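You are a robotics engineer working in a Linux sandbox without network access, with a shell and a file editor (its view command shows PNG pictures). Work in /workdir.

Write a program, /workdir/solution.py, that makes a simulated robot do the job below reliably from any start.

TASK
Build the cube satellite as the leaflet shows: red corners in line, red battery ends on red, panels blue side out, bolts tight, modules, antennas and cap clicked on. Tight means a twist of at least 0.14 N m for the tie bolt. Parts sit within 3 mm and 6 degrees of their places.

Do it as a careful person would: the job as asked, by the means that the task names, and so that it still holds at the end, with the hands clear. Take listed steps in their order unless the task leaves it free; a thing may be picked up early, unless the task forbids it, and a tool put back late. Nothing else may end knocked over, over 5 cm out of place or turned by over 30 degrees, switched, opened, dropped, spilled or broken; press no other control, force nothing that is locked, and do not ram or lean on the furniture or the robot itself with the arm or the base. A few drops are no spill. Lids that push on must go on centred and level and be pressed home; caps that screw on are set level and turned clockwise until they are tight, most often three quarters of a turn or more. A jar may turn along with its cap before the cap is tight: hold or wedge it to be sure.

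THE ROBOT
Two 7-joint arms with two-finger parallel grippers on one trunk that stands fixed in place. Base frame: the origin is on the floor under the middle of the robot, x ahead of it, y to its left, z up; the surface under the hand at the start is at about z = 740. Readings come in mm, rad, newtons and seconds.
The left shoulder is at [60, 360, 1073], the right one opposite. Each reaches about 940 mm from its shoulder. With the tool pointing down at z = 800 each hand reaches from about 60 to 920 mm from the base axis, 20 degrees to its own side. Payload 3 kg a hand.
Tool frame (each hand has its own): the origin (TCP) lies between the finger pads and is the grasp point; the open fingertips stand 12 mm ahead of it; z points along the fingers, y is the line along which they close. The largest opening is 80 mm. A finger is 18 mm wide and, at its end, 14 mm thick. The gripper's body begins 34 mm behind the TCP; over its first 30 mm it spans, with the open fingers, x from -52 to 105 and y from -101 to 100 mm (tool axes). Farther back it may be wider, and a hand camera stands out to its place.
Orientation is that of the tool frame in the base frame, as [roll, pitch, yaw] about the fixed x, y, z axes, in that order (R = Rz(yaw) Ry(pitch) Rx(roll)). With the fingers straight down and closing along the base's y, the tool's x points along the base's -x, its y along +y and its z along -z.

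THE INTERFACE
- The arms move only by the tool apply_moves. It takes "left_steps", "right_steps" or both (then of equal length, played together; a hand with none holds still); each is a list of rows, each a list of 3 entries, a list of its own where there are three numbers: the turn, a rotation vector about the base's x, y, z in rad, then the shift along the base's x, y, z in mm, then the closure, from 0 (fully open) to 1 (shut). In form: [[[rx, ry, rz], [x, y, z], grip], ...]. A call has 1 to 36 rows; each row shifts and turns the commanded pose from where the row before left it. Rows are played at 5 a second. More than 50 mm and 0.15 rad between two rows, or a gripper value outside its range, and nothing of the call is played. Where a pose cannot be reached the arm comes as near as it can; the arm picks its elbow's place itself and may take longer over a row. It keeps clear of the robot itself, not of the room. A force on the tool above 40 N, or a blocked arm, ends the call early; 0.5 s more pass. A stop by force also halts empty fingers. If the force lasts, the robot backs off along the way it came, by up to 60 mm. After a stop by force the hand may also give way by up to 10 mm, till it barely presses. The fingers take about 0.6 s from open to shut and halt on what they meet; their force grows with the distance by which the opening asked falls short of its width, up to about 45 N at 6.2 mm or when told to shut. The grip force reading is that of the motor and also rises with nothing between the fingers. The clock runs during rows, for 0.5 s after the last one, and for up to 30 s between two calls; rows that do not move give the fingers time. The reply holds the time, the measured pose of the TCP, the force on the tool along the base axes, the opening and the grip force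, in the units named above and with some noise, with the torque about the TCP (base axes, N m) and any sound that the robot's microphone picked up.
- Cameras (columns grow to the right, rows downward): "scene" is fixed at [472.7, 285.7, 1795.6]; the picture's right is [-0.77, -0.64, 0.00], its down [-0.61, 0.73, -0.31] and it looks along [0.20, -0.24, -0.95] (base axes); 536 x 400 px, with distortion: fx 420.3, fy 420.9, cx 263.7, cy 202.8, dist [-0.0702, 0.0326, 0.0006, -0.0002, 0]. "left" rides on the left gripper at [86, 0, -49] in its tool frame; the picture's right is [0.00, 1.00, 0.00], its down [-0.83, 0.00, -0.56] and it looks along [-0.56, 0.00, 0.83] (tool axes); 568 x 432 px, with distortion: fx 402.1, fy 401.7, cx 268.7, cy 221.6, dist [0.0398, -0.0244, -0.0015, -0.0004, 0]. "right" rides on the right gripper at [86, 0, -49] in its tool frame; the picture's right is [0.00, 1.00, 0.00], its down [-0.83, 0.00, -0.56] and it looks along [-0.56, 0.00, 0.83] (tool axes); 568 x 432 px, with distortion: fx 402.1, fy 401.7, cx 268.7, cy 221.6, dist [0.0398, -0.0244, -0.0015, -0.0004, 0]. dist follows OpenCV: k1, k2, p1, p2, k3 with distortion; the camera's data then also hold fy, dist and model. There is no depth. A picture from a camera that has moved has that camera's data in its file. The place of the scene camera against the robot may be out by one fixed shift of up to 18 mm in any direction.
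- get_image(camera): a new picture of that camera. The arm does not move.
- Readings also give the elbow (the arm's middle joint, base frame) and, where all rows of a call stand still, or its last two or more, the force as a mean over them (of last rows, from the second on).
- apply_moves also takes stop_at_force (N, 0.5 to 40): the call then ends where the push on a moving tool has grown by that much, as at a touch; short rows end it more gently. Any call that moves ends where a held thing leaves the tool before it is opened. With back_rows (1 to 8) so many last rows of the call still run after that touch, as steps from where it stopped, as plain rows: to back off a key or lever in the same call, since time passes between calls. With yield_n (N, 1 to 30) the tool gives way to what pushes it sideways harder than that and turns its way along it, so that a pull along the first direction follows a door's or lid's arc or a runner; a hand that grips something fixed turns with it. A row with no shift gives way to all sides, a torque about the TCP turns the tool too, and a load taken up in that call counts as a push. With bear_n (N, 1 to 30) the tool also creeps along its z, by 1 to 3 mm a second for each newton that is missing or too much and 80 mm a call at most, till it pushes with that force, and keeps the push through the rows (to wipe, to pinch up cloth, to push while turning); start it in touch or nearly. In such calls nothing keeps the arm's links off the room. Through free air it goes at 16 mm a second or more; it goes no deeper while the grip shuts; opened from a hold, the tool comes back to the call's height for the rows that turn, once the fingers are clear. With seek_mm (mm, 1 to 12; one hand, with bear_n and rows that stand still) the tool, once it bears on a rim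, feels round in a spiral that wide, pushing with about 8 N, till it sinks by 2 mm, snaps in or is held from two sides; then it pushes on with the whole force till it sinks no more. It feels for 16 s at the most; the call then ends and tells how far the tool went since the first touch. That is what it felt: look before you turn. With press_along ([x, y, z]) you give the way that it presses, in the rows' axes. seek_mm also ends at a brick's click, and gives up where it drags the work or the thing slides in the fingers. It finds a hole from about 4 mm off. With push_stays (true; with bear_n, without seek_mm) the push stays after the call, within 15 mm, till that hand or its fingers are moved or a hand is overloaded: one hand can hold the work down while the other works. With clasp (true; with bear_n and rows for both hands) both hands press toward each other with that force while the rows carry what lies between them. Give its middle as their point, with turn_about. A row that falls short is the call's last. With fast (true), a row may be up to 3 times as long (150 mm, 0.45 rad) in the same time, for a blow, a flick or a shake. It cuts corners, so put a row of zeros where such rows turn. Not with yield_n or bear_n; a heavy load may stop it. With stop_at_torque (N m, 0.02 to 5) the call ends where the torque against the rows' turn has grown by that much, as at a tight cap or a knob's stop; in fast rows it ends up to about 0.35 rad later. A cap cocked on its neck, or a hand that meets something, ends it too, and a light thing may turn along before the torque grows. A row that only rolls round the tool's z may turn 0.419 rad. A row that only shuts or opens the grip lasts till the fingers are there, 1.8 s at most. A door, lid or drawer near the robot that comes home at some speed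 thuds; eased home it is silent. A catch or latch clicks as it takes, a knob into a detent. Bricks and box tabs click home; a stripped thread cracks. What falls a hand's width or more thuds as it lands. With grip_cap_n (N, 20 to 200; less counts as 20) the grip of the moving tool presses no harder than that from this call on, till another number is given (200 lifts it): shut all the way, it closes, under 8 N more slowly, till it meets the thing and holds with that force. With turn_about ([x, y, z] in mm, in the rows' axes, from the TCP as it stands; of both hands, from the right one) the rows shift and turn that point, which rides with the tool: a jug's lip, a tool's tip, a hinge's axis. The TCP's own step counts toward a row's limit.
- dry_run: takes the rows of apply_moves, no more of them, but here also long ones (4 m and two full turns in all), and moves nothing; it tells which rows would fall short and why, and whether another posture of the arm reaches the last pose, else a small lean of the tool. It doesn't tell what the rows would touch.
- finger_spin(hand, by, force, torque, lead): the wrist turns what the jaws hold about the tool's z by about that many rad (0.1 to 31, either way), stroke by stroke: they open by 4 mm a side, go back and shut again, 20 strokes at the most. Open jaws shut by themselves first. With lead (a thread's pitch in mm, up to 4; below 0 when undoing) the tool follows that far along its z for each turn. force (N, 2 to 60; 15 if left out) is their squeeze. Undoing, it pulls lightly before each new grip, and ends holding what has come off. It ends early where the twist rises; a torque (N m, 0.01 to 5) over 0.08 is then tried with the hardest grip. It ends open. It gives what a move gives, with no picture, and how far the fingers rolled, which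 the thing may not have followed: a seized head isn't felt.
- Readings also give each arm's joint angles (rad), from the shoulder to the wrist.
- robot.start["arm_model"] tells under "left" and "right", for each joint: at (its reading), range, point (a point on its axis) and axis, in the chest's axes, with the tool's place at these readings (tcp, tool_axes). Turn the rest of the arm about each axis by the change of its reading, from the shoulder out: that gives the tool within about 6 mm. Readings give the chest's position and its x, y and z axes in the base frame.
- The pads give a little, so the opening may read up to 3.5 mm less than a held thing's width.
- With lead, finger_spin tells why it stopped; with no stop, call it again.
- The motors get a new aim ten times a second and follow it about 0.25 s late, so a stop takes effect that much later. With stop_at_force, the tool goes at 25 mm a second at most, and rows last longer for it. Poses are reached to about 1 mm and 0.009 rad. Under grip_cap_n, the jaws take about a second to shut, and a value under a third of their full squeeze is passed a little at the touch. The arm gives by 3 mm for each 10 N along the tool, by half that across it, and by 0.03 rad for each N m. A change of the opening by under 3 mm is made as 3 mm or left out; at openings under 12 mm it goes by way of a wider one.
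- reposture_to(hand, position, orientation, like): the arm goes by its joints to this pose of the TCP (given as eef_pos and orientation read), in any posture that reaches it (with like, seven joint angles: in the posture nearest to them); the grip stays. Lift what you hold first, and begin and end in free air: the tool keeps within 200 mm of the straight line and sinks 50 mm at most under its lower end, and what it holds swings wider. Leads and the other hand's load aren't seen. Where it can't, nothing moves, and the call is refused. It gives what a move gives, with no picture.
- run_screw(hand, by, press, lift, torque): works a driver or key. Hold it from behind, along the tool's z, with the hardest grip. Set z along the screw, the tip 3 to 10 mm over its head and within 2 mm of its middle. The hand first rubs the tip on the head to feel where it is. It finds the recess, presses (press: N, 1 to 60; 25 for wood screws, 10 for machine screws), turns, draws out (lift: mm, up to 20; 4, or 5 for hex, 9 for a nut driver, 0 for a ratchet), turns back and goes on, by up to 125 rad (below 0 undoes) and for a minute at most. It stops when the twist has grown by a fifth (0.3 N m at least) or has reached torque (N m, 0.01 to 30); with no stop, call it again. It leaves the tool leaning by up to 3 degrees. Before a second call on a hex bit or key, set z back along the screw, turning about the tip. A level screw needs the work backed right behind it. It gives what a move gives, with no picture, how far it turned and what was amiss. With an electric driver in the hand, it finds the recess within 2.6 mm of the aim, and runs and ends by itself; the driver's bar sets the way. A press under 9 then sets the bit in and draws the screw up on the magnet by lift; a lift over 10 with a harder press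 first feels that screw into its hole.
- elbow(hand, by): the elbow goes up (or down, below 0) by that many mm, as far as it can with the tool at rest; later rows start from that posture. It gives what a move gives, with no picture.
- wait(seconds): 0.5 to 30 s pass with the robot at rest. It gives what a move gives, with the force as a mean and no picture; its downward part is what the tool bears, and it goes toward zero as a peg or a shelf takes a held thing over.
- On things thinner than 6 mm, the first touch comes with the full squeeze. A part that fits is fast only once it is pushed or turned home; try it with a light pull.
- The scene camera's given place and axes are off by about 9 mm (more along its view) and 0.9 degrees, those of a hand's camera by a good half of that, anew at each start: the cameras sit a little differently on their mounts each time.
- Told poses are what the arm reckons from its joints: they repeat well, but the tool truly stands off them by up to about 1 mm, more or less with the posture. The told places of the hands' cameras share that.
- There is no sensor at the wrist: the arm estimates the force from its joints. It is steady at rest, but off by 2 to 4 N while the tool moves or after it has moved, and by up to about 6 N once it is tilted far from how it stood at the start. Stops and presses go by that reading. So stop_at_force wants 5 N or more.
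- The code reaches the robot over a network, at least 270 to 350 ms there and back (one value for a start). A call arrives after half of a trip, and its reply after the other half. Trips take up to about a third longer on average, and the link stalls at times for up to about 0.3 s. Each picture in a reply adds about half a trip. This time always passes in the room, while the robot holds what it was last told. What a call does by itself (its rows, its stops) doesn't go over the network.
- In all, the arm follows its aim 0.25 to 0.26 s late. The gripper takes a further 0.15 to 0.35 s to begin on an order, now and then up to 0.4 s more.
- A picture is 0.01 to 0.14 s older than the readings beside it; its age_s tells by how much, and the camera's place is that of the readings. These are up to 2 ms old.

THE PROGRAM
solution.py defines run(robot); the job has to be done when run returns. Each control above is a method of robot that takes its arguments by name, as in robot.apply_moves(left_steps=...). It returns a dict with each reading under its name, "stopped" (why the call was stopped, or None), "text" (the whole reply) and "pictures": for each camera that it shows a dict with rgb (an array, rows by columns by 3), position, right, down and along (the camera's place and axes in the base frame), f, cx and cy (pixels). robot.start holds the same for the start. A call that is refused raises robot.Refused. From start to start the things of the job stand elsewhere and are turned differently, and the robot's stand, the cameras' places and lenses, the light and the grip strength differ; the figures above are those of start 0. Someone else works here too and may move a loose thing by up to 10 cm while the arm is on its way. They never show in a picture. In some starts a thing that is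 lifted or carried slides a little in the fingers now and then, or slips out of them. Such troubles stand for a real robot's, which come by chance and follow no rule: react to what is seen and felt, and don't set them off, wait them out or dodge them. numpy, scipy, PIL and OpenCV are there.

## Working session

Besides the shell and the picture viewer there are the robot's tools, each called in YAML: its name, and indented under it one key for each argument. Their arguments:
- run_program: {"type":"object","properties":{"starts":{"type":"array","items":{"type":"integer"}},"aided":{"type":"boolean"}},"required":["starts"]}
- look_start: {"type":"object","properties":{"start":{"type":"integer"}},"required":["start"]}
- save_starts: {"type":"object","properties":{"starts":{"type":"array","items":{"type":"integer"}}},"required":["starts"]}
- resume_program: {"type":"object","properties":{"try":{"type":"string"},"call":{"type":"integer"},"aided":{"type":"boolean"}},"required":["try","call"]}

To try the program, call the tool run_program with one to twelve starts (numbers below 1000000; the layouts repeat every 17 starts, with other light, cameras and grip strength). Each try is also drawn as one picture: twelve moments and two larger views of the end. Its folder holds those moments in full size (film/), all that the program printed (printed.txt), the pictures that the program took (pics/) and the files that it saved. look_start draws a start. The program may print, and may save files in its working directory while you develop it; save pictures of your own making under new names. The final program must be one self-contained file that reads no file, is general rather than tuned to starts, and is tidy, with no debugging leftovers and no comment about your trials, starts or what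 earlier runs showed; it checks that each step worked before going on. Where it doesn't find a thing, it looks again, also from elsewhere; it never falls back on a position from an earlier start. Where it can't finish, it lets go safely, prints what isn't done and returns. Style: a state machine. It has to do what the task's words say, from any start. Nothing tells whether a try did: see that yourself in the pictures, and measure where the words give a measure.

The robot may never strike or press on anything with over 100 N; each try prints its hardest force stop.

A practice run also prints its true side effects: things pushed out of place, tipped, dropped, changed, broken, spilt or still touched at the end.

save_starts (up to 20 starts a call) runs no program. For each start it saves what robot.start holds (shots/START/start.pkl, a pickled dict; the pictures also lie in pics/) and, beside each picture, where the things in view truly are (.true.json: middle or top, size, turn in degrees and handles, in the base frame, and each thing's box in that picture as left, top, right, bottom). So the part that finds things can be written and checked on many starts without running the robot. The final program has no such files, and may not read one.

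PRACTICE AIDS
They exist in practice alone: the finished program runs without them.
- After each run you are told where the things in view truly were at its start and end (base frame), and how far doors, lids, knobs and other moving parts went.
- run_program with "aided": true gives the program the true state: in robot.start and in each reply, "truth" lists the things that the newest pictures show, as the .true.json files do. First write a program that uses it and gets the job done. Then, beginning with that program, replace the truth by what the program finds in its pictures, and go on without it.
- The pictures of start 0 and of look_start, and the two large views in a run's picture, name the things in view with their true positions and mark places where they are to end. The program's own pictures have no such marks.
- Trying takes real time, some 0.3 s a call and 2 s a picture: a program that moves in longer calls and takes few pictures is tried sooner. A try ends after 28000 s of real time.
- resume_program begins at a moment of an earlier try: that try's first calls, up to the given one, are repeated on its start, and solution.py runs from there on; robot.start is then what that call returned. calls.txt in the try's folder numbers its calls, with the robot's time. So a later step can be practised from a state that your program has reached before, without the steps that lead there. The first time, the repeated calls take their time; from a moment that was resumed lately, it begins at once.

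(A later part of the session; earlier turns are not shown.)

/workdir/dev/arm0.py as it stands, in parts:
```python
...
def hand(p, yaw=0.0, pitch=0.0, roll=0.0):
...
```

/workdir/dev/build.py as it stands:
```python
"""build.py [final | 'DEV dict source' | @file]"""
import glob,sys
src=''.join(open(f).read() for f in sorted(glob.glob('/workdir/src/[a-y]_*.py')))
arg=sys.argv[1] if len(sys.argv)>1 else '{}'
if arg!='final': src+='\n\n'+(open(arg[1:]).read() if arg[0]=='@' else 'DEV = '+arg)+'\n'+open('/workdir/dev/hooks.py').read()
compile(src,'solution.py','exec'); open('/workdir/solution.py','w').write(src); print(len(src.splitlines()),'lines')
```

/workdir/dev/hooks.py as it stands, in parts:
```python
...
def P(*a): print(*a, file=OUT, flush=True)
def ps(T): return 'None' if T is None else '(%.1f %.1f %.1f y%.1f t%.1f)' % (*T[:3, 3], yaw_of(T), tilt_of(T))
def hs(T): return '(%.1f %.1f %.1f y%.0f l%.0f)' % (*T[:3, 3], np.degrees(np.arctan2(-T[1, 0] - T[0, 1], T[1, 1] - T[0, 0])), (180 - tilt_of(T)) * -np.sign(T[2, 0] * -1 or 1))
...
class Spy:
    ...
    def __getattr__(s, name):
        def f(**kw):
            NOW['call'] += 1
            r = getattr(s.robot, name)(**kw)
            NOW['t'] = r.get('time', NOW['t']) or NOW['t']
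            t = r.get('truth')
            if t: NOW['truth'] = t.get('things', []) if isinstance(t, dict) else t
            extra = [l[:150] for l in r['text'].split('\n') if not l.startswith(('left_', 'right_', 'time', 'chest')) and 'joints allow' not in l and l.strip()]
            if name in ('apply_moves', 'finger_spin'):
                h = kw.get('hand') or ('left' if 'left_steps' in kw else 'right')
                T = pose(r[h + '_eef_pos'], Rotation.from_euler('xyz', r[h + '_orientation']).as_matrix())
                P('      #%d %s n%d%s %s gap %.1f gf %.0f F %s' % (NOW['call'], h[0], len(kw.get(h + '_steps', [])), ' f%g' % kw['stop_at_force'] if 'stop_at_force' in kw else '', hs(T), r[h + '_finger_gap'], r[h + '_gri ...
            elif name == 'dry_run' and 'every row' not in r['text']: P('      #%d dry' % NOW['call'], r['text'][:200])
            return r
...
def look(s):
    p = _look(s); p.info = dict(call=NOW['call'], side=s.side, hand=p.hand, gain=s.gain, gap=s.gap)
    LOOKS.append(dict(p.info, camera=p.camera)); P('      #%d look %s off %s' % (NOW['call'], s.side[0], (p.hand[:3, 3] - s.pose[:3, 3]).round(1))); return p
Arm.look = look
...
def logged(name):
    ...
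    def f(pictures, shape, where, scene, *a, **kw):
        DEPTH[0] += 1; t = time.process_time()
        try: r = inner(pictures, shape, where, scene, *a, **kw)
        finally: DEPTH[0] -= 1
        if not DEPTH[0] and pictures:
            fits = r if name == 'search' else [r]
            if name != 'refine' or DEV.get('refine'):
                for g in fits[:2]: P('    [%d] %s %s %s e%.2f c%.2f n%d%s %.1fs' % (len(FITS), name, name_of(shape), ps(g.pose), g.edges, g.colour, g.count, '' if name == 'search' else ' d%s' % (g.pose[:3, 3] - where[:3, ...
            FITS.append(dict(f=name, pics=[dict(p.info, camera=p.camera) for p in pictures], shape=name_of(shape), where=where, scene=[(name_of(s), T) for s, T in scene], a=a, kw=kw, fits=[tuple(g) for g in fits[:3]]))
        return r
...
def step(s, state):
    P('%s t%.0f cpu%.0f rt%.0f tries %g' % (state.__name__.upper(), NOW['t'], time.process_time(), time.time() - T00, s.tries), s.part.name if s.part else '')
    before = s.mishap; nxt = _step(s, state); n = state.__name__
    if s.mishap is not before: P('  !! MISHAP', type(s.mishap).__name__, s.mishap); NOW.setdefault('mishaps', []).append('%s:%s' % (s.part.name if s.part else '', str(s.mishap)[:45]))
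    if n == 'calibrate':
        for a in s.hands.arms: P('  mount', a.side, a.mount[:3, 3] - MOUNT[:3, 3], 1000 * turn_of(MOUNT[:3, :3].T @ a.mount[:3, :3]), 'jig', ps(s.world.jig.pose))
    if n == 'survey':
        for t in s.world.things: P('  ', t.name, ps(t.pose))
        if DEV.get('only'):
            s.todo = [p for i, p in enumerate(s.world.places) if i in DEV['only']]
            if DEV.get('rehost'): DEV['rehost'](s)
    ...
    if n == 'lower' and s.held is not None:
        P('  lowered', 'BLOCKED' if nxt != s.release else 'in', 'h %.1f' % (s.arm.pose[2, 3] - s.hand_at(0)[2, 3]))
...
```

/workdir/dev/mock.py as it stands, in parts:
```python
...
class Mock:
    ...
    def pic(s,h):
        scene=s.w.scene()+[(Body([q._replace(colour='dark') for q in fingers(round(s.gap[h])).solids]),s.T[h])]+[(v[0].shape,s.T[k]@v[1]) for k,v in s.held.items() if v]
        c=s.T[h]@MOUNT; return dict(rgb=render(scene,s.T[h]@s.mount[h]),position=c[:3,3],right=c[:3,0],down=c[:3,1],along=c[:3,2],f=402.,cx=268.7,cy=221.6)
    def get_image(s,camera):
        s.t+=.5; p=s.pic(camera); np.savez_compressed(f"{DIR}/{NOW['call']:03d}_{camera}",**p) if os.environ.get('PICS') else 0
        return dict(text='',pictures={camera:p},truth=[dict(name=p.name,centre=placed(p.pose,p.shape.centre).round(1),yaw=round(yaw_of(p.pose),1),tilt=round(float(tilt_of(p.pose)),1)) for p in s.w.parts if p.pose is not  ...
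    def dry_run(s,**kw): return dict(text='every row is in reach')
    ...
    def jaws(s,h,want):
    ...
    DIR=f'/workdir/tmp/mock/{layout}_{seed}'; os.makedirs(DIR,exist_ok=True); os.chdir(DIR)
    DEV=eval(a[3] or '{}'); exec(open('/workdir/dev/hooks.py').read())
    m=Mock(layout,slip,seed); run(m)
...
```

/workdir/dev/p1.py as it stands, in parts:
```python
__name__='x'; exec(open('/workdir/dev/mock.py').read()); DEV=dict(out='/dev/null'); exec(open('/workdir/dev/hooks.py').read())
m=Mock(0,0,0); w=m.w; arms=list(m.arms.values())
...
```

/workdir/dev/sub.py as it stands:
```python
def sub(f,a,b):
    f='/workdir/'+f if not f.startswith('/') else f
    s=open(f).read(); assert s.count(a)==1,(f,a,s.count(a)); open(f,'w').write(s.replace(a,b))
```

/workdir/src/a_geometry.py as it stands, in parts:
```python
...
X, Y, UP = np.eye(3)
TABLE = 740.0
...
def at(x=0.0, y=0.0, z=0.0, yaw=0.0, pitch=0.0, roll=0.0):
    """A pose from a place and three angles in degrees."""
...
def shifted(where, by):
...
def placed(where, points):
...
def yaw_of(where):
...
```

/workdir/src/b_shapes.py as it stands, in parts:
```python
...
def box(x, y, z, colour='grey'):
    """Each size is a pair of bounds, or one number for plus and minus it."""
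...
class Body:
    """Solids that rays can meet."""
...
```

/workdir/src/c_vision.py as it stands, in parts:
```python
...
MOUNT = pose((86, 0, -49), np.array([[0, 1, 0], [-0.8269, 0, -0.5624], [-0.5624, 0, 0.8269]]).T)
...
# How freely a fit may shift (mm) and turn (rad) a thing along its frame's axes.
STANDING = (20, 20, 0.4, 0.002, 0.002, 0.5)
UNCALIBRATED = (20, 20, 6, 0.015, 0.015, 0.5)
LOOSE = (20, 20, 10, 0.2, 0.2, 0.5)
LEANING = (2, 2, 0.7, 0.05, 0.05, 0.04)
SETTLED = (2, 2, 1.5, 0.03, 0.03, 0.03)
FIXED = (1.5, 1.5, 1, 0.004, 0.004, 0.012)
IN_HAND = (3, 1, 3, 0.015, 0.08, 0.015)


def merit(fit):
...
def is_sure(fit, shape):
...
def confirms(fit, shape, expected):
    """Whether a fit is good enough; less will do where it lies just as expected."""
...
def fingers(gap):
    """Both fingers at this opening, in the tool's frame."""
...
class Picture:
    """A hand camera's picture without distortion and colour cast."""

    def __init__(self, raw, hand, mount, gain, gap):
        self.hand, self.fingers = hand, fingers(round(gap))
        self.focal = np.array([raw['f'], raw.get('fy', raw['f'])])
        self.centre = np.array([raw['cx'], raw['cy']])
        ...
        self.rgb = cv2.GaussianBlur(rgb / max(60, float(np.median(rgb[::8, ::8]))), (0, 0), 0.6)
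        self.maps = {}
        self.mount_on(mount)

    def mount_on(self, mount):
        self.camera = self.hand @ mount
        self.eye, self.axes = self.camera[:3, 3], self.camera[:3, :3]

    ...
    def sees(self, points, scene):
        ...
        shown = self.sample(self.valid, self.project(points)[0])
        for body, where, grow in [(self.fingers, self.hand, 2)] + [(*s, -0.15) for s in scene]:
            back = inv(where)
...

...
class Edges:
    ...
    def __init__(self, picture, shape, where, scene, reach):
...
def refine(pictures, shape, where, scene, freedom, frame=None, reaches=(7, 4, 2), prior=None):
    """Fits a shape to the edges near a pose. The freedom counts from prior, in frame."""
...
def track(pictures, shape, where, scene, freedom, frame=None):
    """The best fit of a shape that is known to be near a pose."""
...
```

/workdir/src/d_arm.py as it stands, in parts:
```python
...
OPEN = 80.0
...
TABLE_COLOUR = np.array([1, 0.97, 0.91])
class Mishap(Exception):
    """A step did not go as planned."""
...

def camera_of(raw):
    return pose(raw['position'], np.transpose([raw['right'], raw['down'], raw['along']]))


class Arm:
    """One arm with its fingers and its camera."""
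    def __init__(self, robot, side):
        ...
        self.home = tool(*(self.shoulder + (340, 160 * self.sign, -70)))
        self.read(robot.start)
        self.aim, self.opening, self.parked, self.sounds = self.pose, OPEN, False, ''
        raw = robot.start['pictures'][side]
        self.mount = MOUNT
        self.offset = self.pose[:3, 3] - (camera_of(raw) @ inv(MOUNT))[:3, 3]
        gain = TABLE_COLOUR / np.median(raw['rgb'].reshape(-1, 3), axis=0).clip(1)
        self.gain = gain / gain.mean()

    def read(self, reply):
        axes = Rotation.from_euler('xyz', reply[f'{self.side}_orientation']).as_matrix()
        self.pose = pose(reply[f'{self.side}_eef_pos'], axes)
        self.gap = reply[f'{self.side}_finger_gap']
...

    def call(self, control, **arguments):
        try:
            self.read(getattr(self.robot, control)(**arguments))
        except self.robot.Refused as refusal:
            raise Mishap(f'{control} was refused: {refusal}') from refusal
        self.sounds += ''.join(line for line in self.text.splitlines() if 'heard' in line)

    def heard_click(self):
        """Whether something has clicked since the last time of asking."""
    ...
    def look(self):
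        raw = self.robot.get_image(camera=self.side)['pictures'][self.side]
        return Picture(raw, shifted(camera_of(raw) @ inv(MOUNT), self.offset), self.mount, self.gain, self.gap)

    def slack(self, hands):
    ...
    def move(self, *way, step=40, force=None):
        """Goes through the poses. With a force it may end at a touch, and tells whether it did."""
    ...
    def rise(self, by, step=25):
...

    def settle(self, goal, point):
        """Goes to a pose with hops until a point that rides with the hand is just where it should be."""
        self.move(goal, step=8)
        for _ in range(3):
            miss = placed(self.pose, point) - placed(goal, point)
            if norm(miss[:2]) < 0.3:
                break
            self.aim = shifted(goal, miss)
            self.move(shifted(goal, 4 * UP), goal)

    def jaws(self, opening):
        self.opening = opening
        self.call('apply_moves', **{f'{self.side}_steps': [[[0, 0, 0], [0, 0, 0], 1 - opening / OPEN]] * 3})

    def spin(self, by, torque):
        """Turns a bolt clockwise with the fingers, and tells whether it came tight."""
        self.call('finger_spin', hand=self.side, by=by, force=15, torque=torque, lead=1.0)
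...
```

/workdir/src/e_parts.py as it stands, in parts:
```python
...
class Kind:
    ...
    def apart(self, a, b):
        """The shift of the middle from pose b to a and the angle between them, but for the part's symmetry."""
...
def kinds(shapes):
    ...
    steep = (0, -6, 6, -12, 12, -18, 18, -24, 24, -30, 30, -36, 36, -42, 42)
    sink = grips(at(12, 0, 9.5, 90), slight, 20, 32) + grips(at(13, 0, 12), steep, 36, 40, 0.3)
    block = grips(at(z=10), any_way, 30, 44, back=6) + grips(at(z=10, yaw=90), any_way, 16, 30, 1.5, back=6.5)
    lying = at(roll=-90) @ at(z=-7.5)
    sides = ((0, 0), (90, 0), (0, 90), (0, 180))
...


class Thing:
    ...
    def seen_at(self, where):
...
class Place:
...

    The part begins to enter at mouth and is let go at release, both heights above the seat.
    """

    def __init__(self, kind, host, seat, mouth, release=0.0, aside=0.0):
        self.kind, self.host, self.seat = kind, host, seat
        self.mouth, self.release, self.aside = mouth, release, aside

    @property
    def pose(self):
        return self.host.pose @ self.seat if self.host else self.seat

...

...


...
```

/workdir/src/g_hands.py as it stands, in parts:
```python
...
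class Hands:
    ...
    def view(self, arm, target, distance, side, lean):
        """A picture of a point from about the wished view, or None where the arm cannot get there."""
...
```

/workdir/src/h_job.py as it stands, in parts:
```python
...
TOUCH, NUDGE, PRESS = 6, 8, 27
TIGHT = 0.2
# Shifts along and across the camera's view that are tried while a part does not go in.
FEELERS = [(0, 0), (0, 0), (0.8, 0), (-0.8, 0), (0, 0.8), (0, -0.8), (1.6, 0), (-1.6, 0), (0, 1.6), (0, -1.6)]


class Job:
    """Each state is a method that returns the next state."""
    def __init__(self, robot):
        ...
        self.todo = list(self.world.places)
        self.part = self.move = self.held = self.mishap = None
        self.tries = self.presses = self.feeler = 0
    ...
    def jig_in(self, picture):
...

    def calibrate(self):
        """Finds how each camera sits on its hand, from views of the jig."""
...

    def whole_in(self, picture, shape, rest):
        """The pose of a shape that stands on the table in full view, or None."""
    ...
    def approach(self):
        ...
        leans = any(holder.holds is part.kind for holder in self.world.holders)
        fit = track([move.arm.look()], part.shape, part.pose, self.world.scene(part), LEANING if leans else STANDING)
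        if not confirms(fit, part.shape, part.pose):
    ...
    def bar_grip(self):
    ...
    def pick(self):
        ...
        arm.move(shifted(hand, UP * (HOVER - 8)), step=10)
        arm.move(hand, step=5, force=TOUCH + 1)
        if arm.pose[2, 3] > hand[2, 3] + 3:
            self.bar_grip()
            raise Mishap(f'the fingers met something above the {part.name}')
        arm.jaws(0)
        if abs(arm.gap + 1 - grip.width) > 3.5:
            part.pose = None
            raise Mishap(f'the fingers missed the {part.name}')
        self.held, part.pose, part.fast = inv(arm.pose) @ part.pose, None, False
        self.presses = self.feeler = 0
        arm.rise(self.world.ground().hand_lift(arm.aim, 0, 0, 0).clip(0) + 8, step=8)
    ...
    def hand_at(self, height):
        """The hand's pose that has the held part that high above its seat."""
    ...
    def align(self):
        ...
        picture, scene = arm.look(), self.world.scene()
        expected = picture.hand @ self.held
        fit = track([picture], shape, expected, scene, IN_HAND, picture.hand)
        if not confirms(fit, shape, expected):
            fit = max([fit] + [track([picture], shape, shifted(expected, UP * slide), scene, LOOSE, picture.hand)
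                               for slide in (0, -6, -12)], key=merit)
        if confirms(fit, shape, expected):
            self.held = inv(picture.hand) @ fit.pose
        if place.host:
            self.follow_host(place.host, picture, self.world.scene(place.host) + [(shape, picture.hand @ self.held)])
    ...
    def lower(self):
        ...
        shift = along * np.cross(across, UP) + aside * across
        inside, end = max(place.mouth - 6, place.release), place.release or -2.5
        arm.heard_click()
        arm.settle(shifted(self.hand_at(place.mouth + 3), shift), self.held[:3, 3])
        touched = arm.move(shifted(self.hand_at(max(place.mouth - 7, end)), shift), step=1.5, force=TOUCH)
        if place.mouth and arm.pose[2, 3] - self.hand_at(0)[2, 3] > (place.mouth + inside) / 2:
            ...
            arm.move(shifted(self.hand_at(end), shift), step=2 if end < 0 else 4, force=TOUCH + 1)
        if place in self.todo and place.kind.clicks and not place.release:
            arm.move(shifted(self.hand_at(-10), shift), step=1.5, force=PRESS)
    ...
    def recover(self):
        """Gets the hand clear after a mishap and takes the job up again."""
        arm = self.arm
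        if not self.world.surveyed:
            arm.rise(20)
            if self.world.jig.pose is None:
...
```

```bash
cd /workdir; cat dev/t.py; time python3 dev/c1.py m; ls runs/024_start3 runs/024_start3/pics | head -60; head -60 runs/024_start3/out.txt
```

```text
import pickle,glob,json,time,sys,os
for f in sorted(glob.glob('/workdir/src/[a-y]_*.py')): exec(compile(open(f).read(),f,'exec'))
np.set_printoptions(precision=2,suppress=True,linewidth=200)
def told(raw): return pose(raw['position'],np.array([raw['right'],raw['down'],raw['along']]).T)
def gain_of(raw):
    m=np.median(raw['rgb'][::4,::4].reshape(-1,3),axis=0); g=np.array([1,.97,.91])/m; return g/g.mean()
def mk(raw,gap=80,mount=MOUNT,off=0,gain=None):
    return Picture(raw,shifted(told(raw)@inv(MOUNT),-np.array(off)*np.ones(3)),mount,gain_of(raw) if gain is None else gain,gap)
def over(p,items,scene=[],z=3,pad=15,label='',size=None):
    pts=[];ok=[]
    for sh,T in items:
        e=Edges(p,sh,T,scene,2); pts.append(p.project(e.points)[0]); ok.append(e.matched())
    uv=np.vstack(pts); ok=np.concatenate(ok)
    if len(uv)==0 or pad>500: lo,hi=np.array([0,0]),p.size
    else: lo=np.clip(uv.min(0)-pad,0,None).astype(int); hi=np.minimum(uv.max(0)+pad,p.size).astype(int)
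    if size: z=size/max(hi-lo)
    im=cv2.resize(np.uint8(np.clip(p.rgb*150,0,255))[lo[1]:hi[1],lo[0]:hi[0]],None,fx=z,fy=z,interpolation=cv2.INTER_CUBIC)
    for q,o in zip((uv-lo+.5)*z-.5,ok): cv2.circle(im,(int(round(q[0])),int(round(q[1]))),1,(0,255,0) if o else (255,0,255),-1)
    im=np.ascontiguousarray(im[::-1,::-1]); cv2.putText(im,label,(3,12),0,0.45,(255,255,0),1); return im
def show(ims,cols,path='/workdir/tmp/m.png'):
    h=max(i.shape[0] for i in ims); w=max(i.shape[1] for i in ims)
    ims=[np.pad(i,((0,h-i.shape[0]),(0,w-i.shape[1]),(0,0))) for i in ims]
    while len(ims)%cols: ims.append(np.zeros_like(ims[0]))
    cv2.imwrite(path,np.vstack([np.hstack(ims[i:i+cols]) for i in range(0,len(ims),cols)])[:,:,::-1])
def fs(f): return 'none' if f.pose is None else '%s yaw %.1f tilt %.1f e %.2f c %.2f n %d'%(f.pose[:3,3],yaw_of(f.pose),tilt_of(f.pose),f.edges,f.colour,f.count)
024_start3 left 5 pads e0.53 c0.90 n75 | jig only [-0.65 -0.08 -0.99] [2.5 0.4 3. ] near [-0.48 -0.14 -0.77] | with pads [ 0.73 -1.07  0.29] [-4.8  4.  -3.1] near [ 0.4  -0.52 -0.14] [770.74 100.01 762.96] 0.24
024_start3 right 3 pads e0.67 c0.74 n192 | jig only [-0.18 -1.09 -0.82] [ 1.6  4.5 -2.7] near [-0.05 -0.52 -0.69] | with pads [ 0.09 -0.14 -0.04] [0.9 1.5 1. ] near [0.16 0.01 0.04] [769.66 100.   761.67] -0.08
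024_start5 left 5 pads e0.69 c0.72 n136 | jig only [-0.22  1.28  0.15] [ 3.2 -5.9  8.3] near [0.08 0.33 0.45] | with pads [-0.42  0.28 -0.83] [ 4.9 -2.4  1.6] near [-0.01 -0.05 -0.38] [770.97 100.14 762.11] -0.16
024_start5 right 3 pads e0.64 c0.54 n215 | jig only [-0.55 -1.89 -0.9 ] [ 2.8  6.7 -8.5] near [-0.34 -0.92 -0.67] | with pads [-0.18  0.3  -0.32] [ 1.9  0.  -1.1] near [-0.02  0.33 -0.16] [770.91  99.1  761.39] -0.02
024_start6 left 5 pads e0.71 c0.77 n148 | jig only [-0.67  0.23 -0.13] [ 4.1 -0.7  3.4] near [-0.33  0.05  0.23] | with pads [-0.02 -0.06  0.06] [1.2 0.4 0.9] near [ 0.08 -0.05  0.16] [770.53 100.09 761.81] -0.02
024_start6 right 3 pads e0.72 c0.69 n178 | jig only [-0.88 -1.03 -1.06] [ 5.4  3.1 -4.4] near [-0.43 -0.55 -0.58] | with pads [-0.5  -0.07 -0.56] [4.4 0.2 0.1] near [-0.14 -0.06 -0.17] [769.72 100.56 761.72] 0.11
024_start7 left 5 pads e0.61 c0.76 n90 | jig only [-0.29  1.14 -0.59] [ 2.8 -4.9  3.3] near [-0.09  0.51 -0.35] | with pads [-0.14 -0.36  0.05] [ 1.4  0.7 -5.3] near [-0.03 -0.11  0.17] [769.89 100.8  761.55] 0.26
024_start7 right 3 pads e0.72 c0.73 n163 | jig only [-0.46 -2.55 -0.91] [ 2.8  8.3 -7.7] near [-0.25 -1.37 -0.66] | with pads [-0.1  -0.33 -0.15] [ 2.   1.6 -0.3] near [ 0.07 -0.13  0.03] [770.4  100.17 761.23] 0.11
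024_start9 left 5 pads e0.66 c0.60 n186 | jig only [-0.67  1.78  0.3 ] [ 4.7 -6.5  7.7] near [-0.29  0.82  0.71] | with pads [-0.51  0.29 -0.14] [ 4.3 -1.1  2.9] near [-0.16  0.09  0.24] [770.15 100.36 761.06] -0.13
024_start9 right 3 pads e0.67 c0.75 n90 | jig only [-0.76 -1.34 -1.85] [ 3.7  4.8 -5.1] near [-0.51 -0.68 -1.54] | with pads [ 0.05 -1.2  -1.68] [ 1.1  4.6 -9.2] near [ 0.11 -0.44 -1.59] [770.11  99.69 762.25] 0.66
runs/024_start3:
calls.txt
film
film.png
fits.pkl
looks.pkl
out.txt
pics
printed.txt
solution.py

runs/024_start3/pics:
000_left.json
000_left.png
000_right.json
000_right.png
000_scene.json
000_scene.png
001_left.json
001_left.png
005_left.json
005_left.png
008_left.json
008_left.png
010_left.json
010_left.png
013_left.json
013_left.png
015_left.json
015_left.png
020_right.json
020_right.png
022_right.json
022_right.png
025_right.json
025_right.png
027_right.json
027_right.png
031_right.json
031_right.png
033_right.json
033_right.png
036_right.json
036_right.png
040_left.json
040_left.png
043_left.json
043_left.png
046_left.json
046_left.png
048_left.json
048_left.png
051_left.json
051_left.png
053_left.json
053_left.png
056_left.json
056_left.png
058_left.json
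058_left.png
FIND_JIG t0 cpu1 rt1 tries 0 
      #1 look l off [ 0.  -0.1  0. ]
    [0] search jig (775.1 103.6 768.7 y-0.3 t0.3) e0.95 c0.70 n420 1.4s
    [0] search jig (1069.9 167.2 760.7 y-88.4 t2.8) e0.53 c0.19 n240 1.4s
CALIBRATE t0 cpu3 rt5 tries 0 
      #2 r n15 (399.7 -519.8 1003.8 y0 l-0) gap 80.1 gf 0 F [0, 2, 2]
      #3 l n13 (763.6 84.9 917.2 y60 l10) gap 80.1 gf 0 F [0, -2, 0]
      #4 look l off [ 0.2 -0.1 -0.2]
    [1] search jig (769.7 105.2 769.2 y-0.0 t0.3) e0.94 c0.75 n392 0.4s
      #5 l n10 (660.6 61.3 940.4 y20 l-12) gap 80.1 gf 0 F [1, -1, -2]
      #6 look l off [0.2 0.2 0. ]
    [3] search jig (771.6 104.1 769.9 y-0.1 t0.2) e0.86 c0.74 n448 1.2s
    [3] search jig (1089.7 71.7 768.3 y-82.2 t3.5) e0.41 c0.33 n298 1.2s
      #7 l n10 (763.2 108.0 908.0 y-20 l12) gap 80.1 gf 0 F [-2, 0, -2]
      #8 look l off [ 0.4 -0.3  0.1]
    [5] search jig (776.4 101.5 767.7 y-0.2 t0.8) e0.94 c0.78 n398 0.2s
      #9 l n10 (713.6 209.3 940.6 y-60 l-12) gap 80.1 gf 0 F [1, 0, -2]
      #10 look l off [-0.2  0.1 -0.6]
    [7] search jig (774.9 99.8 769.7 y0.0 t0.5) e0.88 c0.61 n447 0.9s
    [7] search jig (1157.7 -151.6 757.6 y50.3 t2.4) e0.41 c0.54 n246 0.9s
      #11 l n10 (778.0 125.6 917.1 y-100 l10) gap 80.1 gf 0 F [-1, 2, -1]
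      #12 look l off [0.5 0.4 0.1]
    [9] search jig (773.4 95.4 769.0 y-0.0 t0.4) e0.87 c0.63 n401 0.4s
      #13 l n21 (401.2 520.2 1003.7 y-0 l-0) gap 80.1 gf 0 F [2, -1, -2]
      #14 r n23 (735.4 -15.5 940.5 y73 l-12) gap 80.1 gf 0 F [1, 2, 0]
      #15 look r off [-0.1 -0.1  0. ]
    [11] search jig (766.5 100.7 759.4 y0.4 t0.6) e0.95 c0.58 n400 1.2s
    [11] search jig (800.6 298.7 759.9 y-16.3 t3.1) e0.45 c0.40 n387 1.2s
      #16 r n9 (726.3 71.8 900.9 y33 l-4) gap 80.1 gf 0 F [-1, 2, 2]
      #17 look r off [-0.2  0.1 -0.4]
    [13] search jig (767.1 101.3 759.7 y0.2 t0.5) e0.94 c0.69 n448 0.5s
    [13] search jig (1074.9 155.1 756.4 y93.7 t1.4) e0.50 c0.06 n169 0.5s
      #18 r n9 (649.8 115.1 940.2 y-7 l-12) gap 80.1 gf 0 F [0, 3, 0]
      #19 look r off [ 0.  -0.1 -0.2]
    [15] search jig (770.9 103.0 758.3 y0.1 t0.4) e0.96 c0.77 n407 1.1s
    [15] search jig (1238.0 298.9 754.0 y125.9 t2.8) e0.45 c0.45 n182 1.1s
  mount left [ 1.79 -3.6   6.5 ] [ 6.69  0.33 -1.49] jig (769.7 99.9 762.0 y-0.1 t0.0)
  mount right [-2.61 -1.31 -4.15] [ 8.13 -6.64  2.14] jig (769.7 99.9 762.0 y-0.1 t0.0)
SURVEY t45 cpu9 rt61 tries 0 
      #20 r n11 (599.8 -146.4 956.9 y21 l10) gap 80.1 gf 0 F [-1, 0, 1]
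      #21 look r off [-0.3  0.3 -0. ]
    [17] search cradle+ (629.7 -69.6 740.3 y0.6 t90.1) e0.76 c0.89 n303 0.3s
    [17] search cradle+ (629.4 -70.1 740.8 y0.2 t90.0) e0.75 c0.89 n303 0.3s
    [22] search bolt block+ (729.6 -116.1 740.2 y180.0 t0.3) e0.88 c1.00 n316 0.7s
    [22] search bolt block+ (729.8 -116.2 740.2 y180.0 t0.3) e0.87 c1.00 n318 0.7s
    [31] search antenna stand+ (729.4 -265.6 740.0 y179.7 t0.0) e0.88 c0.85 n187 1.2s
    [31] search antenna stand+ (729.4 -265.7 740.0 y179.7 t0.1) e0.88 c0.84 n187 1.2s
    [36] search panel rack+ (762.7 -169.2 739.6 y-171.0 t0.3) e0.43 c0.50 n214 1.1s
    [41] search orange module (653.3 -170.7 740.0 y28.4 t0.3) e0.98 c0.92 n131 0.2s
    [42] search purple module (597.8 -179.1 740.0 y2.5 t0.2) e1.00 c0.57 n116 0.2s
    [43] search cap (640.0 -313.0 740.4 y-45.2 t0.2) e0.91 c1.00 n69 0.4s
    [43] search cap (648.4 -86.3 739.9 y-133.5 t0.1) e0.82 c0.06 n34 0.4s
      #22 r n10 (597.8 -366.3 956.9 y-1 l10) gap 80.1 gf 0 F [1, 0, 1]
      #23 look r off [-0.1  0.4 -0.2]
    [49] search cap (640.6 -313.7 740.8 y106.6 t0.2) e0.89 c0.99 n85 0.2s
      #24 r n9 (788.9 -366.5 956.4 y-1 l10) gap 80.1 gf 0 F [-1, 2, 1]
      #25 look r off [0.  0.3 0.4]
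    [50] search panel rack+ (844.6 -171.1 739.7 y0.2 t0.3) e0.69 c0.97 n627 1.0s
    [50] search panel rack+ (844.5 -171.2 740.1 y0.3 t0.2) e0.69 c0.97 n629 1.0s
    [53] search blue deck (906.8 -169.3 740.1 y119.2 t0.2) e0.42 c0.16 n313 0.3s
real	0m44.288s
user	0m41.648s
sys	0m0.379s
```

View /workdir/tmp/m.png

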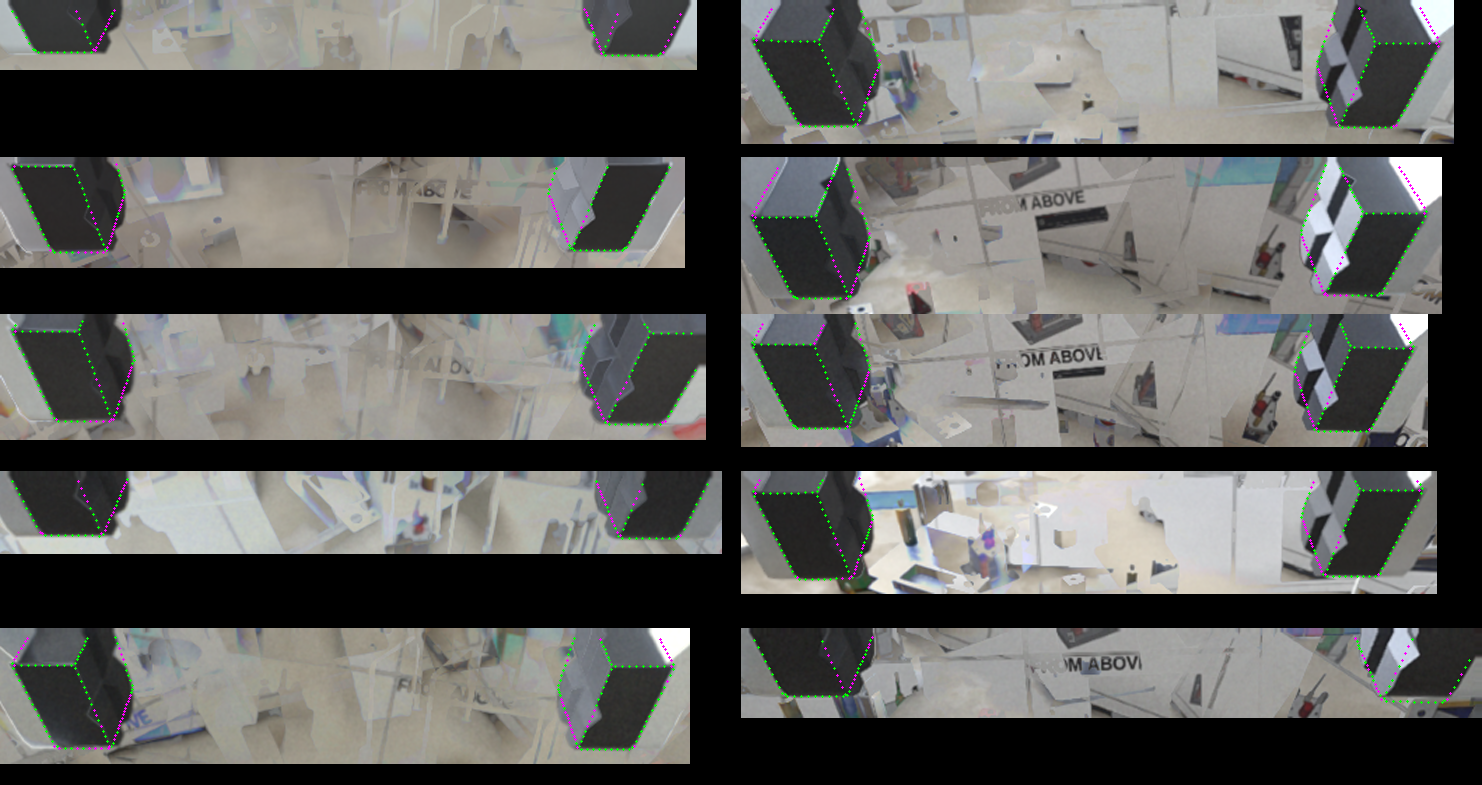

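```bash
cd /workdir; cat > tmp/ed1.py <<'EOF'
exec(open('/workdir/dev/sub.py').read())
# --- vision: pads in the median picture
sub('src/c_vision.py','''    def __init__(self, raw, hand, mount, gain, gap):
        self.hand, self.fingers = hand, fingers(round(gap))
''','''    def __init__(self, raw, hand, mount, gain, gap=None):
        self.raw, self.hand = raw, hand
        self.fingers = [] if gap is None else [(fingers(round(gap)), hand, 2)]
''')
sub('src/c_vision.py','''in [(self.fingers, self.hand, 2)] + [(*s, -0.15) for s in scene]:''','''in self.fingers + [(*s, -0.15) for s in scene]:''')
sub('src/c_vision.py','''        self.maps = {}
        self.mount_on(mount)

    def mount_on(self, mount):
        self.camera = self.hand @ mount
''','''        self.maps = {}
        self.camera = hand @ mount
''')
sub('src/c_vision.py','''IN_HAND = (3, 1, 3, 0.015, 0.08, 0.015)
''','''GRIPPED = (1.5, 0.5, 0.2, 0.006, 0.012, 0.01)
SLID = (6, 0.5, 6, 0.006, 0.1, 0.01)
PADS = (4, 4, 4, 0.01, 0.01, 0.01)
''')
# --- arm
sub('src/d_arm.py','''def camera_of(raw):
    return pose(raw['position'], np.transpose([raw['right'], raw['down'], raw['along']]))


''','')
sub('src/d_arm.py','''        self.read(robot.start)
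        self.aim, self.opening, self.parked, self.sounds = self.pose, OPEN, False, ''
        raw = robot.start['pictures'][side]
        self.mount = MOUNT
        self.offset = self.pose[:3, 3] - (camera_of(raw) @ inv(MOUNT))[:3, 3]
        gain = TABLE_COLOUR / np.median(raw['rgb'].reshape(-1, 3), axis=0).clip(1)
''','''        self.mount, self.bias = MOUNT, np.zeros(3)
        self.read(robot.start)
        self.aim, self.opening, self.parked, self.sounds = self.pose, OPEN, False, ''
        gain = TABLE_COLOUR / np.median(robot.start['pictures'][side]['rgb'].reshape(-1, 3), axis=0).clip(1)
''')
sub('src/d_arm.py','''pose(reply[f'{self.side}_eef_pos'], axes)''','''pose(reply[f'{self.side}_eef_pos'] + self.bias, axes)''')
sub('src/d_arm.py','''        try:
            self.read(getattr(self.robot, control)(**arguments))
        except self.robot.Refused as refusal:
            raise Mishap(f'{control} was refused: {refusal}') from refusal
        self.sounds += ''.join(line for line in self.text.splitlines() if 'heard' in line)
''','''        try:
            reply = getattr(self.robot, control)(**arguments)
        except self.robot.Refused as refusal:
            raise Mishap(f'{control} was refused: {refusal}') from refusal
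        self.read(reply)
        self.sounds += ''.join(line for line in self.text.splitlines() if 'heard' in line)
        return reply

    def correct_by(self, shift):
        """Adds a shift to all readings of the hand's place from now on."""
        self.bias, self.pose, self.aim = self.bias + shift, shifted(self.pose, shift), shifted(self.aim, shift)
''')
sub('src/d_arm.py','''        raw = self.robot.get_image(camera=self.side)['pictures'][self.side]
        return Picture(raw, shifted(camera_of(raw) @ inv(MOUNT), self.offset), self.mount, self.gain, self.gap)
''','''        raw = self.call('get_image', camera=self.side)['pictures'][self.side]
        return Picture(raw, self.pose, self.mount, self.gain, self.gap)
''')
sub('src/d_arm.py','''    def settle(self, goal, point):
        """Goes to a pose with hops until a point that rides with the hand is just where it should be."""
        self.move(goal, step=8)
        for _ in range(3):
            miss = placed(self.pose, point) - placed(goal, point)
            if norm(miss[:2]) < 0.3:
                break
            self.aim = shifted(goal, miss)
            self.move(shifted(goal, 4 * UP), goal)

''','')
sub('src/d_arm.py','''[[[0, 0, 0], [0, 0, 0], 1 - opening / OPEN]] * 3})
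''','''[[[0, 0, 0], [0, 0, 0], 1 - opening / OPEN]] * 3})
        if self.stopped:
            self.aim = self.pose
''')
sub('src/e_parts.py','at(roll=-90) @ at(z=-7.5)','at(roll=-90) @ at(z=-5.5)')
sub('src/e_parts.py','steep, 36, 40, 0.3)','steep, 36, 40, 1.2)')
# --- job
s=open('/workdir/src/h_job.py').read()
a=s.index('    def calibrate(self):'); b=s.index('    def whole_in(')
s=s[:a]+'''    def jig_views(self, arm):
        """Pictures of the jig from many sides, each with the jig's pose before the camera."""
        jig, views = self.world.jig, []
        for distance, side, lean, offset in JIG_VIEWS:
            picture = self.hands.view(arm, placed(jig.pose, offset), distance, side + 5 * self.tries, lean)
            where = self.jig_in(picture) if picture else None
            if where is not None:
                views.append((picture, inv(picture.camera) @ refine([picture], jig.shape, where, [], LOOSE).pose))
            if len(views) == 6:
                break
        return views

    def calibrate(self):
        """Finds how each camera sits on its hand, from views of the jig and of the finger pads."""
        jig, pads = self.world.jig, self.world.pads
        for arm in self.hands.arms:
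            views = self.jig_views(arm)
            if len(views) < 3:
                raise Mishap('the jig shows in too few views')
            sightings = [(jig.shape, seen, picture.hand) for picture, seen in views]
            mount, where = calibrate(sightings, jig.pose)
            # Only the fingers stand still from picture to picture.
            still = dict(views[0][0].raw, rgb=np.median([picture.raw['rgb'] for picture, _ in views], axis=0))
            fit = track([Picture(still, pose(), mount, arm.gain)], pads, pose(), [], PADS)
            if fit.edges > 0.5:
                mount, where = calibrate(sightings + [(pads, inv(mount) @ fit.pose, None)], jig.pose)
            if np.median([apart(picture.hand @ mount @ seen, where)[0] for picture, seen in views]) > 2.5:
                raise Mishap('the views of the jig do not agree')
            if arm is self.hands.arms[0]:
                jig.seen_at(at(*where[:2, 3], TABLE + 22, yaw_of(where)))
            arm.mount = mount
            arm.correct_by(jig.pose[:3, 3] - where[:3, 3])
        self.world.calibrated = True
        return self.survey

'''+s[b:]
open('/workdir/src/h_job.py','w').write(s)
sub('src/h_job.py','''TIGHT = 0.2
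''','''TIGHT = 0.2
# Distance, side and lean of the views for calibration, and the point of the jig that each aims at.
JIG_VIEWS = [(240, 80, 10, (0, 0, 0)), (290, 40, -12, (0, -60, 0)), (180, 15, 4, (-10, 0, 0)),
             (250, 0, 20, (0, 50, 0)), (290, -40, -12, (-40, 0, 0)), (240, -80, 10, (0, 0, 0)),
             (190, -30, -12, (-20, -20, 0)), (220, 55, -12, (0, 0, 0))]
''')
sub('src/h_job.py','''        arm.jaws(0)
        if abs(arm.gap + 1 - grip.width) > 3.5:
            part.pose = None
            raise Mishap(f'the fingers missed the {part.name}')
        self.held, part.pose, part.fast = inv(arm.pose) @ part.pose, None, False
''','''        if touched:
            arm.rise(1.5)
        arm.jaws(0)
        if arm.stopped or abs(arm.gap + 1 - grip.width) > 3.5:
            arm.jaws(grip.opening)
            part.pose = None
            raise Mishap(f'the fingers missed the {part.name}')
        # The jaws centre the part between them.
        self.held = self.gripped = shifted(inv(hand) @ part.pose, placed(inv(arm.pose), hand[:3, 3]) * (1, 0, 1))
        part.pose, part.fast = None, False
''')
sub('src/h_job.py','''        arm.move(hand, step=5, force=TOUCH + 1)
        if arm.pose[2, 3] > hand[2, 3] + 3:
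            self.bar_grip()''','''        touched = arm.move(hand, step=5, force=TOUCH + 1)
        if arm.pose[2, 3] > hand[2, 3] + 3:
            self.bar_grip()''')
sub('src/h_job.py','self.part = self.move = self.held = self.mishap = None','self.part = self.move = self.held = self.gripped = self.mishap = None')
sub('src/h_job.py','''        expected = picture.hand @ self.held
        fit = track([picture], shape, expected, scene, IN_HAND, picture.hand)
        if not confirms(fit, shape, expected):
            fit = max([fit] + [track([picture], shape, shifted(expected, UP * slide), scene, LOOSE, picture.hand)
                               for slide in (0, -6, -12)], key=merit)
        if confirms(fit, shape, expected):
            self.held = inv(picture.hand) @ fit.pose
''','''        expected, closing = picture.hand @ self.gripped, picture.hand[:3, 1]
        frame = pose(picture.hand[:3, 3], np.transpose([np.cross(closing, UP), closing, UP]))
        frame[:3, :3] = Rotation.from_matrix(frame[:3, :3]).as_matrix()
        fit = track([picture], shape, expected, scene, GRIPPED, frame)
        slid = max((track([picture], shape, shifted(expected, UP * slide), scene, SLID, frame)
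                    for slide in (0, -6)), key=merit)
        if is_sure(slid, shape) and merit(slid) > merit(fit) + 0.12:
            self.held = self.gripped = inv(picture.hand) @ slid.pose
        elif confirms(fit, shape, expected):
            self.held = inv(picture.hand) @ fit.pose
''')
sub('src/h_job.py','''        arm.settle(shifted(self.hand_at(place.mouth + 3), shift), self.held[:3, 3])
''','''        arm.move(shifted(self.hand_at(place.mouth + 3), shift), step=4)
''')
sub('src/h_job.py','''        arm = self.arm
        if not self.world.surveyed:
            arm.rise(20)''','''        arm = self.arm
        if not self.world.surveyed:
            arm.rise(20)''')
# --- dev
sub('dev/mock.py',"[(Body([q._replace(colour='dark') for q in fingers(round(s.gap[h])).solids]),s.T[h])]","[(Body([q for k in (1,-1) for g in [s.gap[h]/2] for q in (box(8.75,(k*g,k*(g+9.35)),(-5.5,9.7),'dark'),box(8.7,(k*(g+9.35),k*(g+14)),(-34,9.5)),box(8.7,(k*g,k*(g+9.35)),(-34,-5.5)))]),s.T[h])]")
sub('dev/mock.py',"return dict(text='',pictures={camera:p},","return dict(s.reply(),pictures={camera:p},")
sub('dev/hooks.py',"P('      #%d look %s off %s' % (NOW['call'], s.side[0], (p.hand[:3, 3] - s.pose[:3, 3]).round(1)))","P('      #%d look %s %s' % (NOW['call'], s.side[0], hs(p.hand)))")
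sub('dev/hooks.py',"FITS.append(dict(f=name, pics=[dict(p.info, camera=p.camera) for p in pictures],","FITS.append(dict(f=name, pics=[dict(getattr(p, 'info', {}), camera=p.camera) for p in pictures],")
sub('dev/hooks.py',"'jig', ps(s.world.jig.pose))","'jig', ps(s.world.jig.pose), 'bias', a.bias)")
sub('dev/hooks.py',"T = pose(r[h + '_eef_pos'],","T = pose(r[h + '_eef_pos'] + NOW['job'].hands.arms[h == 'right'].bias,")
EOF
python3 tmp/ed1.py; (python3 dev/mock.py 3 & python3 dev/mock.py 5; wait); grep -n "mount\|look" tmp/mock/3_3/out.txt | head -24
```

```text
The satellite is built.
t1083 rt80 blocked  | mishaps None
3 3 undone [] []
Stopped: the panel is not where it was
Not done: panel, top plate, bolt, bolt, bolt, bolt, cap, antenna, antenna
t1181 rt519 blocked purple | mishaps ['panel:no grip takes the panel to its place', 'panel:no grip takes the panel to its place', 'panel:no grip takes the panel to its place', 'panel:the panel is not in sight', 'panel:the panel is not where it was']
5 5 undone ['top plate', 'panel', 'bolt', 'bolt', 'bolt', 'bolt', 'cap', 'antenna', 'antenna'] ['panel lies at (682.9 102.2 741.0 y-3.0 t90.0)']
2:      #1 look l (501.3 170.4 1078.3 y0 l-0)
8:      #4 look l (755.7 80.8 917.7 y60 l10)
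11:      #6 look l (656.6 9.0 932.6 y16 l-12)
14:      #8 look l (723.6 103.1 905.9 y-5 l4)
17:      #10 look l (746.6 155.9 927.6 y-17 l12)
20:      #12 look l (671.7 200.7 932.6 y-61 l-12)
23:      #14 look l (770.8 122.0 917.7 y-100 l10)
28:      #17 look r (729.5 -67.8 932.6 y69 l-12)
32:      #19 look r (724.7 60.3 899.8 y48 l-4)
36:      #21 look r (699.9 99.7 904.9 y36 l-12)
40:      #23 look r (615.5 111.0 932.6 y-6 l-12)
43:      #25 look r (653.0 75.7 915.3 y2 l-12)
46:      #27 look r (767.0 17.4 901.5 y88 l-12)
50:  mount left [-2.19  1.2   4.33] [-1.24  0.07  9.06] jig (770.0 99.9 762.0 y0.0 t0.0) bias [0.   0.   0.04]
51:  mount right [ 1.55  1.42 -0.04] [ 3.16 11.19 -1.29] jig (770.0 99.9 762.0 y0.0 t0.0) bias [-0.08 -0.04  0.02]
54:      #29 look r (606.5 -152.2 959.6 y21 l10)
69:      #31 look r (601.3 -374.0 959.6 y-1 l10)
72:      #33 look r (791.4 -374.2 959.6 y-1 l10)
76:      #35 look r (765.9 -156.9 950.7 y16 l2)
81:      #38 look l (600.4 148.0 964.0 y-21 l10)
87:      #40 look l (597.3 367.9 964.0 y1 l10)
120:      #43 look l (618.9 249.9 803.5 y-80 l0)
132:      #49 look l (770.0 99.9 794.5 y-90 l-0)
148:      #55 look l (770.0 100.0 825.5 y-90 l0)
```

```bash
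cd /workdir; grep -n "@@" tmp/mock/5_5/out.txt; n=$(grep -n "@@" tmp/mock/5_5/out.txt | head -1 | cut -d: -f1); sed -n "$((n-32)),$((n+12))p" tmp/mock/5_5/out.txt | cut -c1-220
```

```text
675:   @@ panel lies at (682.9 102.2 741.0 y-3.0 t90.0)
  truth [769.9  53.1 803.4] 90.0 0.0 mine [769.9  53.  803.4]
CHOOSE t458 cpu50 rt56 tries 0.5 panel
ACCEPT t458 cpu50 rt56 tries 0.5 panel
CHOOSE t458 cpu50 rt56 tries 0 panel
  plan panel (868.4 -216.0 742.8 y-0.0 t0.2) right cost 0.9 w 70.4 pick (867.8 -215.8 817.2 y180 l12) put (722.7 99.4 872.4 y180 l12) to (723.4 99.4 762.0 y-0.0 t0.0) FINAL
APPROACH t458 cpu50 rt56 tries 0 panel
      #262 r n36 (860.0 -194.7 866.6 y159 l11) gap 77.0 gf 0 F [0, 0, 0]
      #263 r n4 (867.7 -215.9 862.3 y180 l12) gap 77.0 gf 0 F [0, 0, 0]
      #264 look r (867.7 -215.9 862.3 y180 l12)
    [328] track panel (868.9 -216.5 742.8 y0.5 t1.3) e0.61 c0.50 n97 d[ 0.6 -0.5  0. ] 0.1s
  truth [ 869.5 -216.   785.4] 0.0 2.1 mine [ 868.6 -215.6  784.2]
PICK t468 cpu51 rt56 tries 0 panel
      #265 r n2 (867.6 -215.0 854.3 y-179 l12) gap 77.0 gf 0 F [0, 0, 0]
      #266 r n9 f7 (867.6 -215.0 817.2 y-179 l12) gap 77.0 gf 0 F [0, 0, 0]
      #267 r n3 (867.6 -215.0 817.2 y-179 l12) gap 70.3 gf 0 F [0, 0, 0]
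      #268 r n2 (867.6 -215.0 825.2 y-179 l12) gap 70.3 gf 0 F [0, 0, 0]
  held (869.0 -216.5 750.8 y0.5 t1.3) in hand [-6.14  0.   32.4 ] feeler 0
CARRY t475 cpu51 rt56 tries 0 panel
      #269 r n18 (722.7 99.4 929.4 y180 l12) gap 70.3 gf 0 F [0, 0, 0]
ALIGN t479 cpu51 rt56 tries 0 panel
      #270 look r (722.7 99.4 929.4 y180 l12)
    [329] track panel (722.0 99.5 855.0 y-0.0 t0.3) e0.44 c0.50 n62 d[-1.4  0.1  0. ] 0.1s
    [330] track panel (724.4 99.9 859.5 y-0.2 t0.4) e0.73 c0.50 n59 d[0.9 0.5 4.5] 0.1s
    [331] track panel (724.8 99.9 850.7 y-0.2 t0.1) e0.35 c0.50 n65 d[1.3 0.5 1.7] 0.1s
    [332] track blue deck (769.8 99.4 818.0 y-0.0 t0.0) e0.88 c0.99 n595 d[-0. -0.  0.] 0.1s
  held (723.4 99.4 855.0 y-0.0 t0.0) in hand [-6.14  0.   32.4 ] feeler 0
  truth [724.3 100.1 897.5] 0 0 mine [723.4  99.4 896.4]
LOWER t480 cpu51 rt57 tries 0 panel
      #271 r n3 (722.7 99.4 923.4 y180 l12) gap 70.3 gf 0 F [0, 0, 0]
      #272 r n8 f6 (722.7 99.4 916.6 y180 l12) gap 70.3 gf 0 F [0, 0, 0] the force on the tool changed
  lowered in h 80.2
RELEASE t483 cpu51 rt57 tries 0 panel
   @@ panel lies at (682.9 102.2 741.0 y-3.0 t90.0)
      #273 r n3 (722.7 99.4 916.6 y180 l12) gap 77.0 gf 0 F [0, 0, 0]
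      #274 r n4 (722.7 99.4 931.6 y180 l12) gap 77.0 gf 0 F [0, 0, 0]
      #275 r n3 (722.7 99.4 961.6 y180 l12) gap 77.0 gf 0 F [0, 0, 0]
CHECK t487 cpu51 rt57 tries 0 panel
      #276 look r (722.7 99.4 961.6 y180 l12)
    [368] track panel (723.8 95.6 819.1 y0.0 t0.7) e0.29 c0.50 n121 d[-0.1 -4.  -0.3] 0.2s
      #277 r n22 (699.4 85.2 912.9 y35 l-4) gap 80.0 gf 0 F [0, 0, 0]
      #278 look r (699.4 85.2 912.9 y35 l-4)
    [404] track panel (726.7 100.2 761.7 y-0.8 t0.9) e0.43 c0.04 n339 d[ 2.9  0.8 -2.1] 0.3s
      #279 r n11 (726.0 71.6 912.9 y100 l-4) gap 80.0 gf 0 F [0, 0, 0]
      #280 look r (726.0 71.6 912.9 y100 l-4)
    [440] track panel (724.1 99.2 763.6 y-1.2 t0.2) e0.36 c0.04 n399 d[ 0.4 -0.1 -0.3] 0.5s
```

```bash
cd /workdir; cat > tmp/ed2.py <<'EOF'
exec(open('/workdir/dev/sub.py').read())
sub('src/c_vision.py','''STANDING = (20, 20, 0.4, 0.002, 0.002, 0.5)
''','''STANDING = (20, 20, 0.05, 0.001, 0.001, 0.5)
CLOSE_UP = (20, 20, 0.3, 0.002, 0.002, 0.5)
''')
sub('src/c_vision.py','LEANING = (2, 2, 0.7, 0.05, 0.05, 0.04)','LEANING = (2, 2, 0.2, 0.05, 0.05, 0.04)')
sub('src/h_job.py','LEANING if leans else STANDING','LEANING if leans else CLOSE_UP')
s=open('/workdir/src/h_job.py').read()
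a=s.index("        inside, end = max(place.mouth - 6"); b=s.index("        if place in self.todo and place.kind.clicks")
s=s[:a]+'''        end = place.release or -2.5
        arm.heard_click()
        arm.move(shifted(self.hand_at(place.mouth + 3), shift), step=4)
        touched = arm.move(shifted(self.hand_at(max(place.mouth - 7, end)), shift), step=1.5, force=TOUCH)
        if not touched and end < place.mouth - 7:
            arm.move(shifted(self.hand_at(end), shift), step=2 if end < 0 else 4, force=TOUCH + 1)
        if place.mouth and arm.pose[2, 3] - self.hand_at(0)[2, 3] > place.inside:
            arm.move(shifted(arm.aim, UP * (self.hand_at(place.mouth + 9)[2, 3] - arm.aim[2, 3])), step=5)
            self.feeler += 1
            return self.align if self.feeler < len(FEELERS) else self.set_aside
'''+s[b:]
open('/workdir/src/h_job.py','w').write(s)
sub('src/e_parts.py','''    The part begins to enter at mouth and is let go at release, both heights above the seat.
''','''    The part begins to enter at mouth, is surely in at inside and is let go at release, all heights above the seat.
''')
sub('src/e_parts.py','''mouth, release, aside

''','''mouth, release, aside
        self.inside = max((mouth + release) / 2, mouth - 20)

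''')
EOF
python3 tmp/ed2.py; python3 dev/build.py '{}'; cat > dev/all.sh <<'EOF'
#!/bin/bash
# all.sh slip seedoffset layouts...
slip=$1; off=$2; shift 2; rm -rf /workdir/tmp/src_snap; 
for l in "$@"; do echo $l; done | xargs -P 2 -I{} sh -c "timeout 600 python3 /workdir/dev/mock.py {} $slip \$(({}+$off)) \"dict(save=False)\" 2>&1 | tail -3 | grep -v 'is built' | cut -c1-600"
EOF
chmod +x dev/all.sh; nohup dev/all.sh 0 0 $(seq 0 16) > tmp/all1.txt 2>&1 &
```

```text
1761 lines
```

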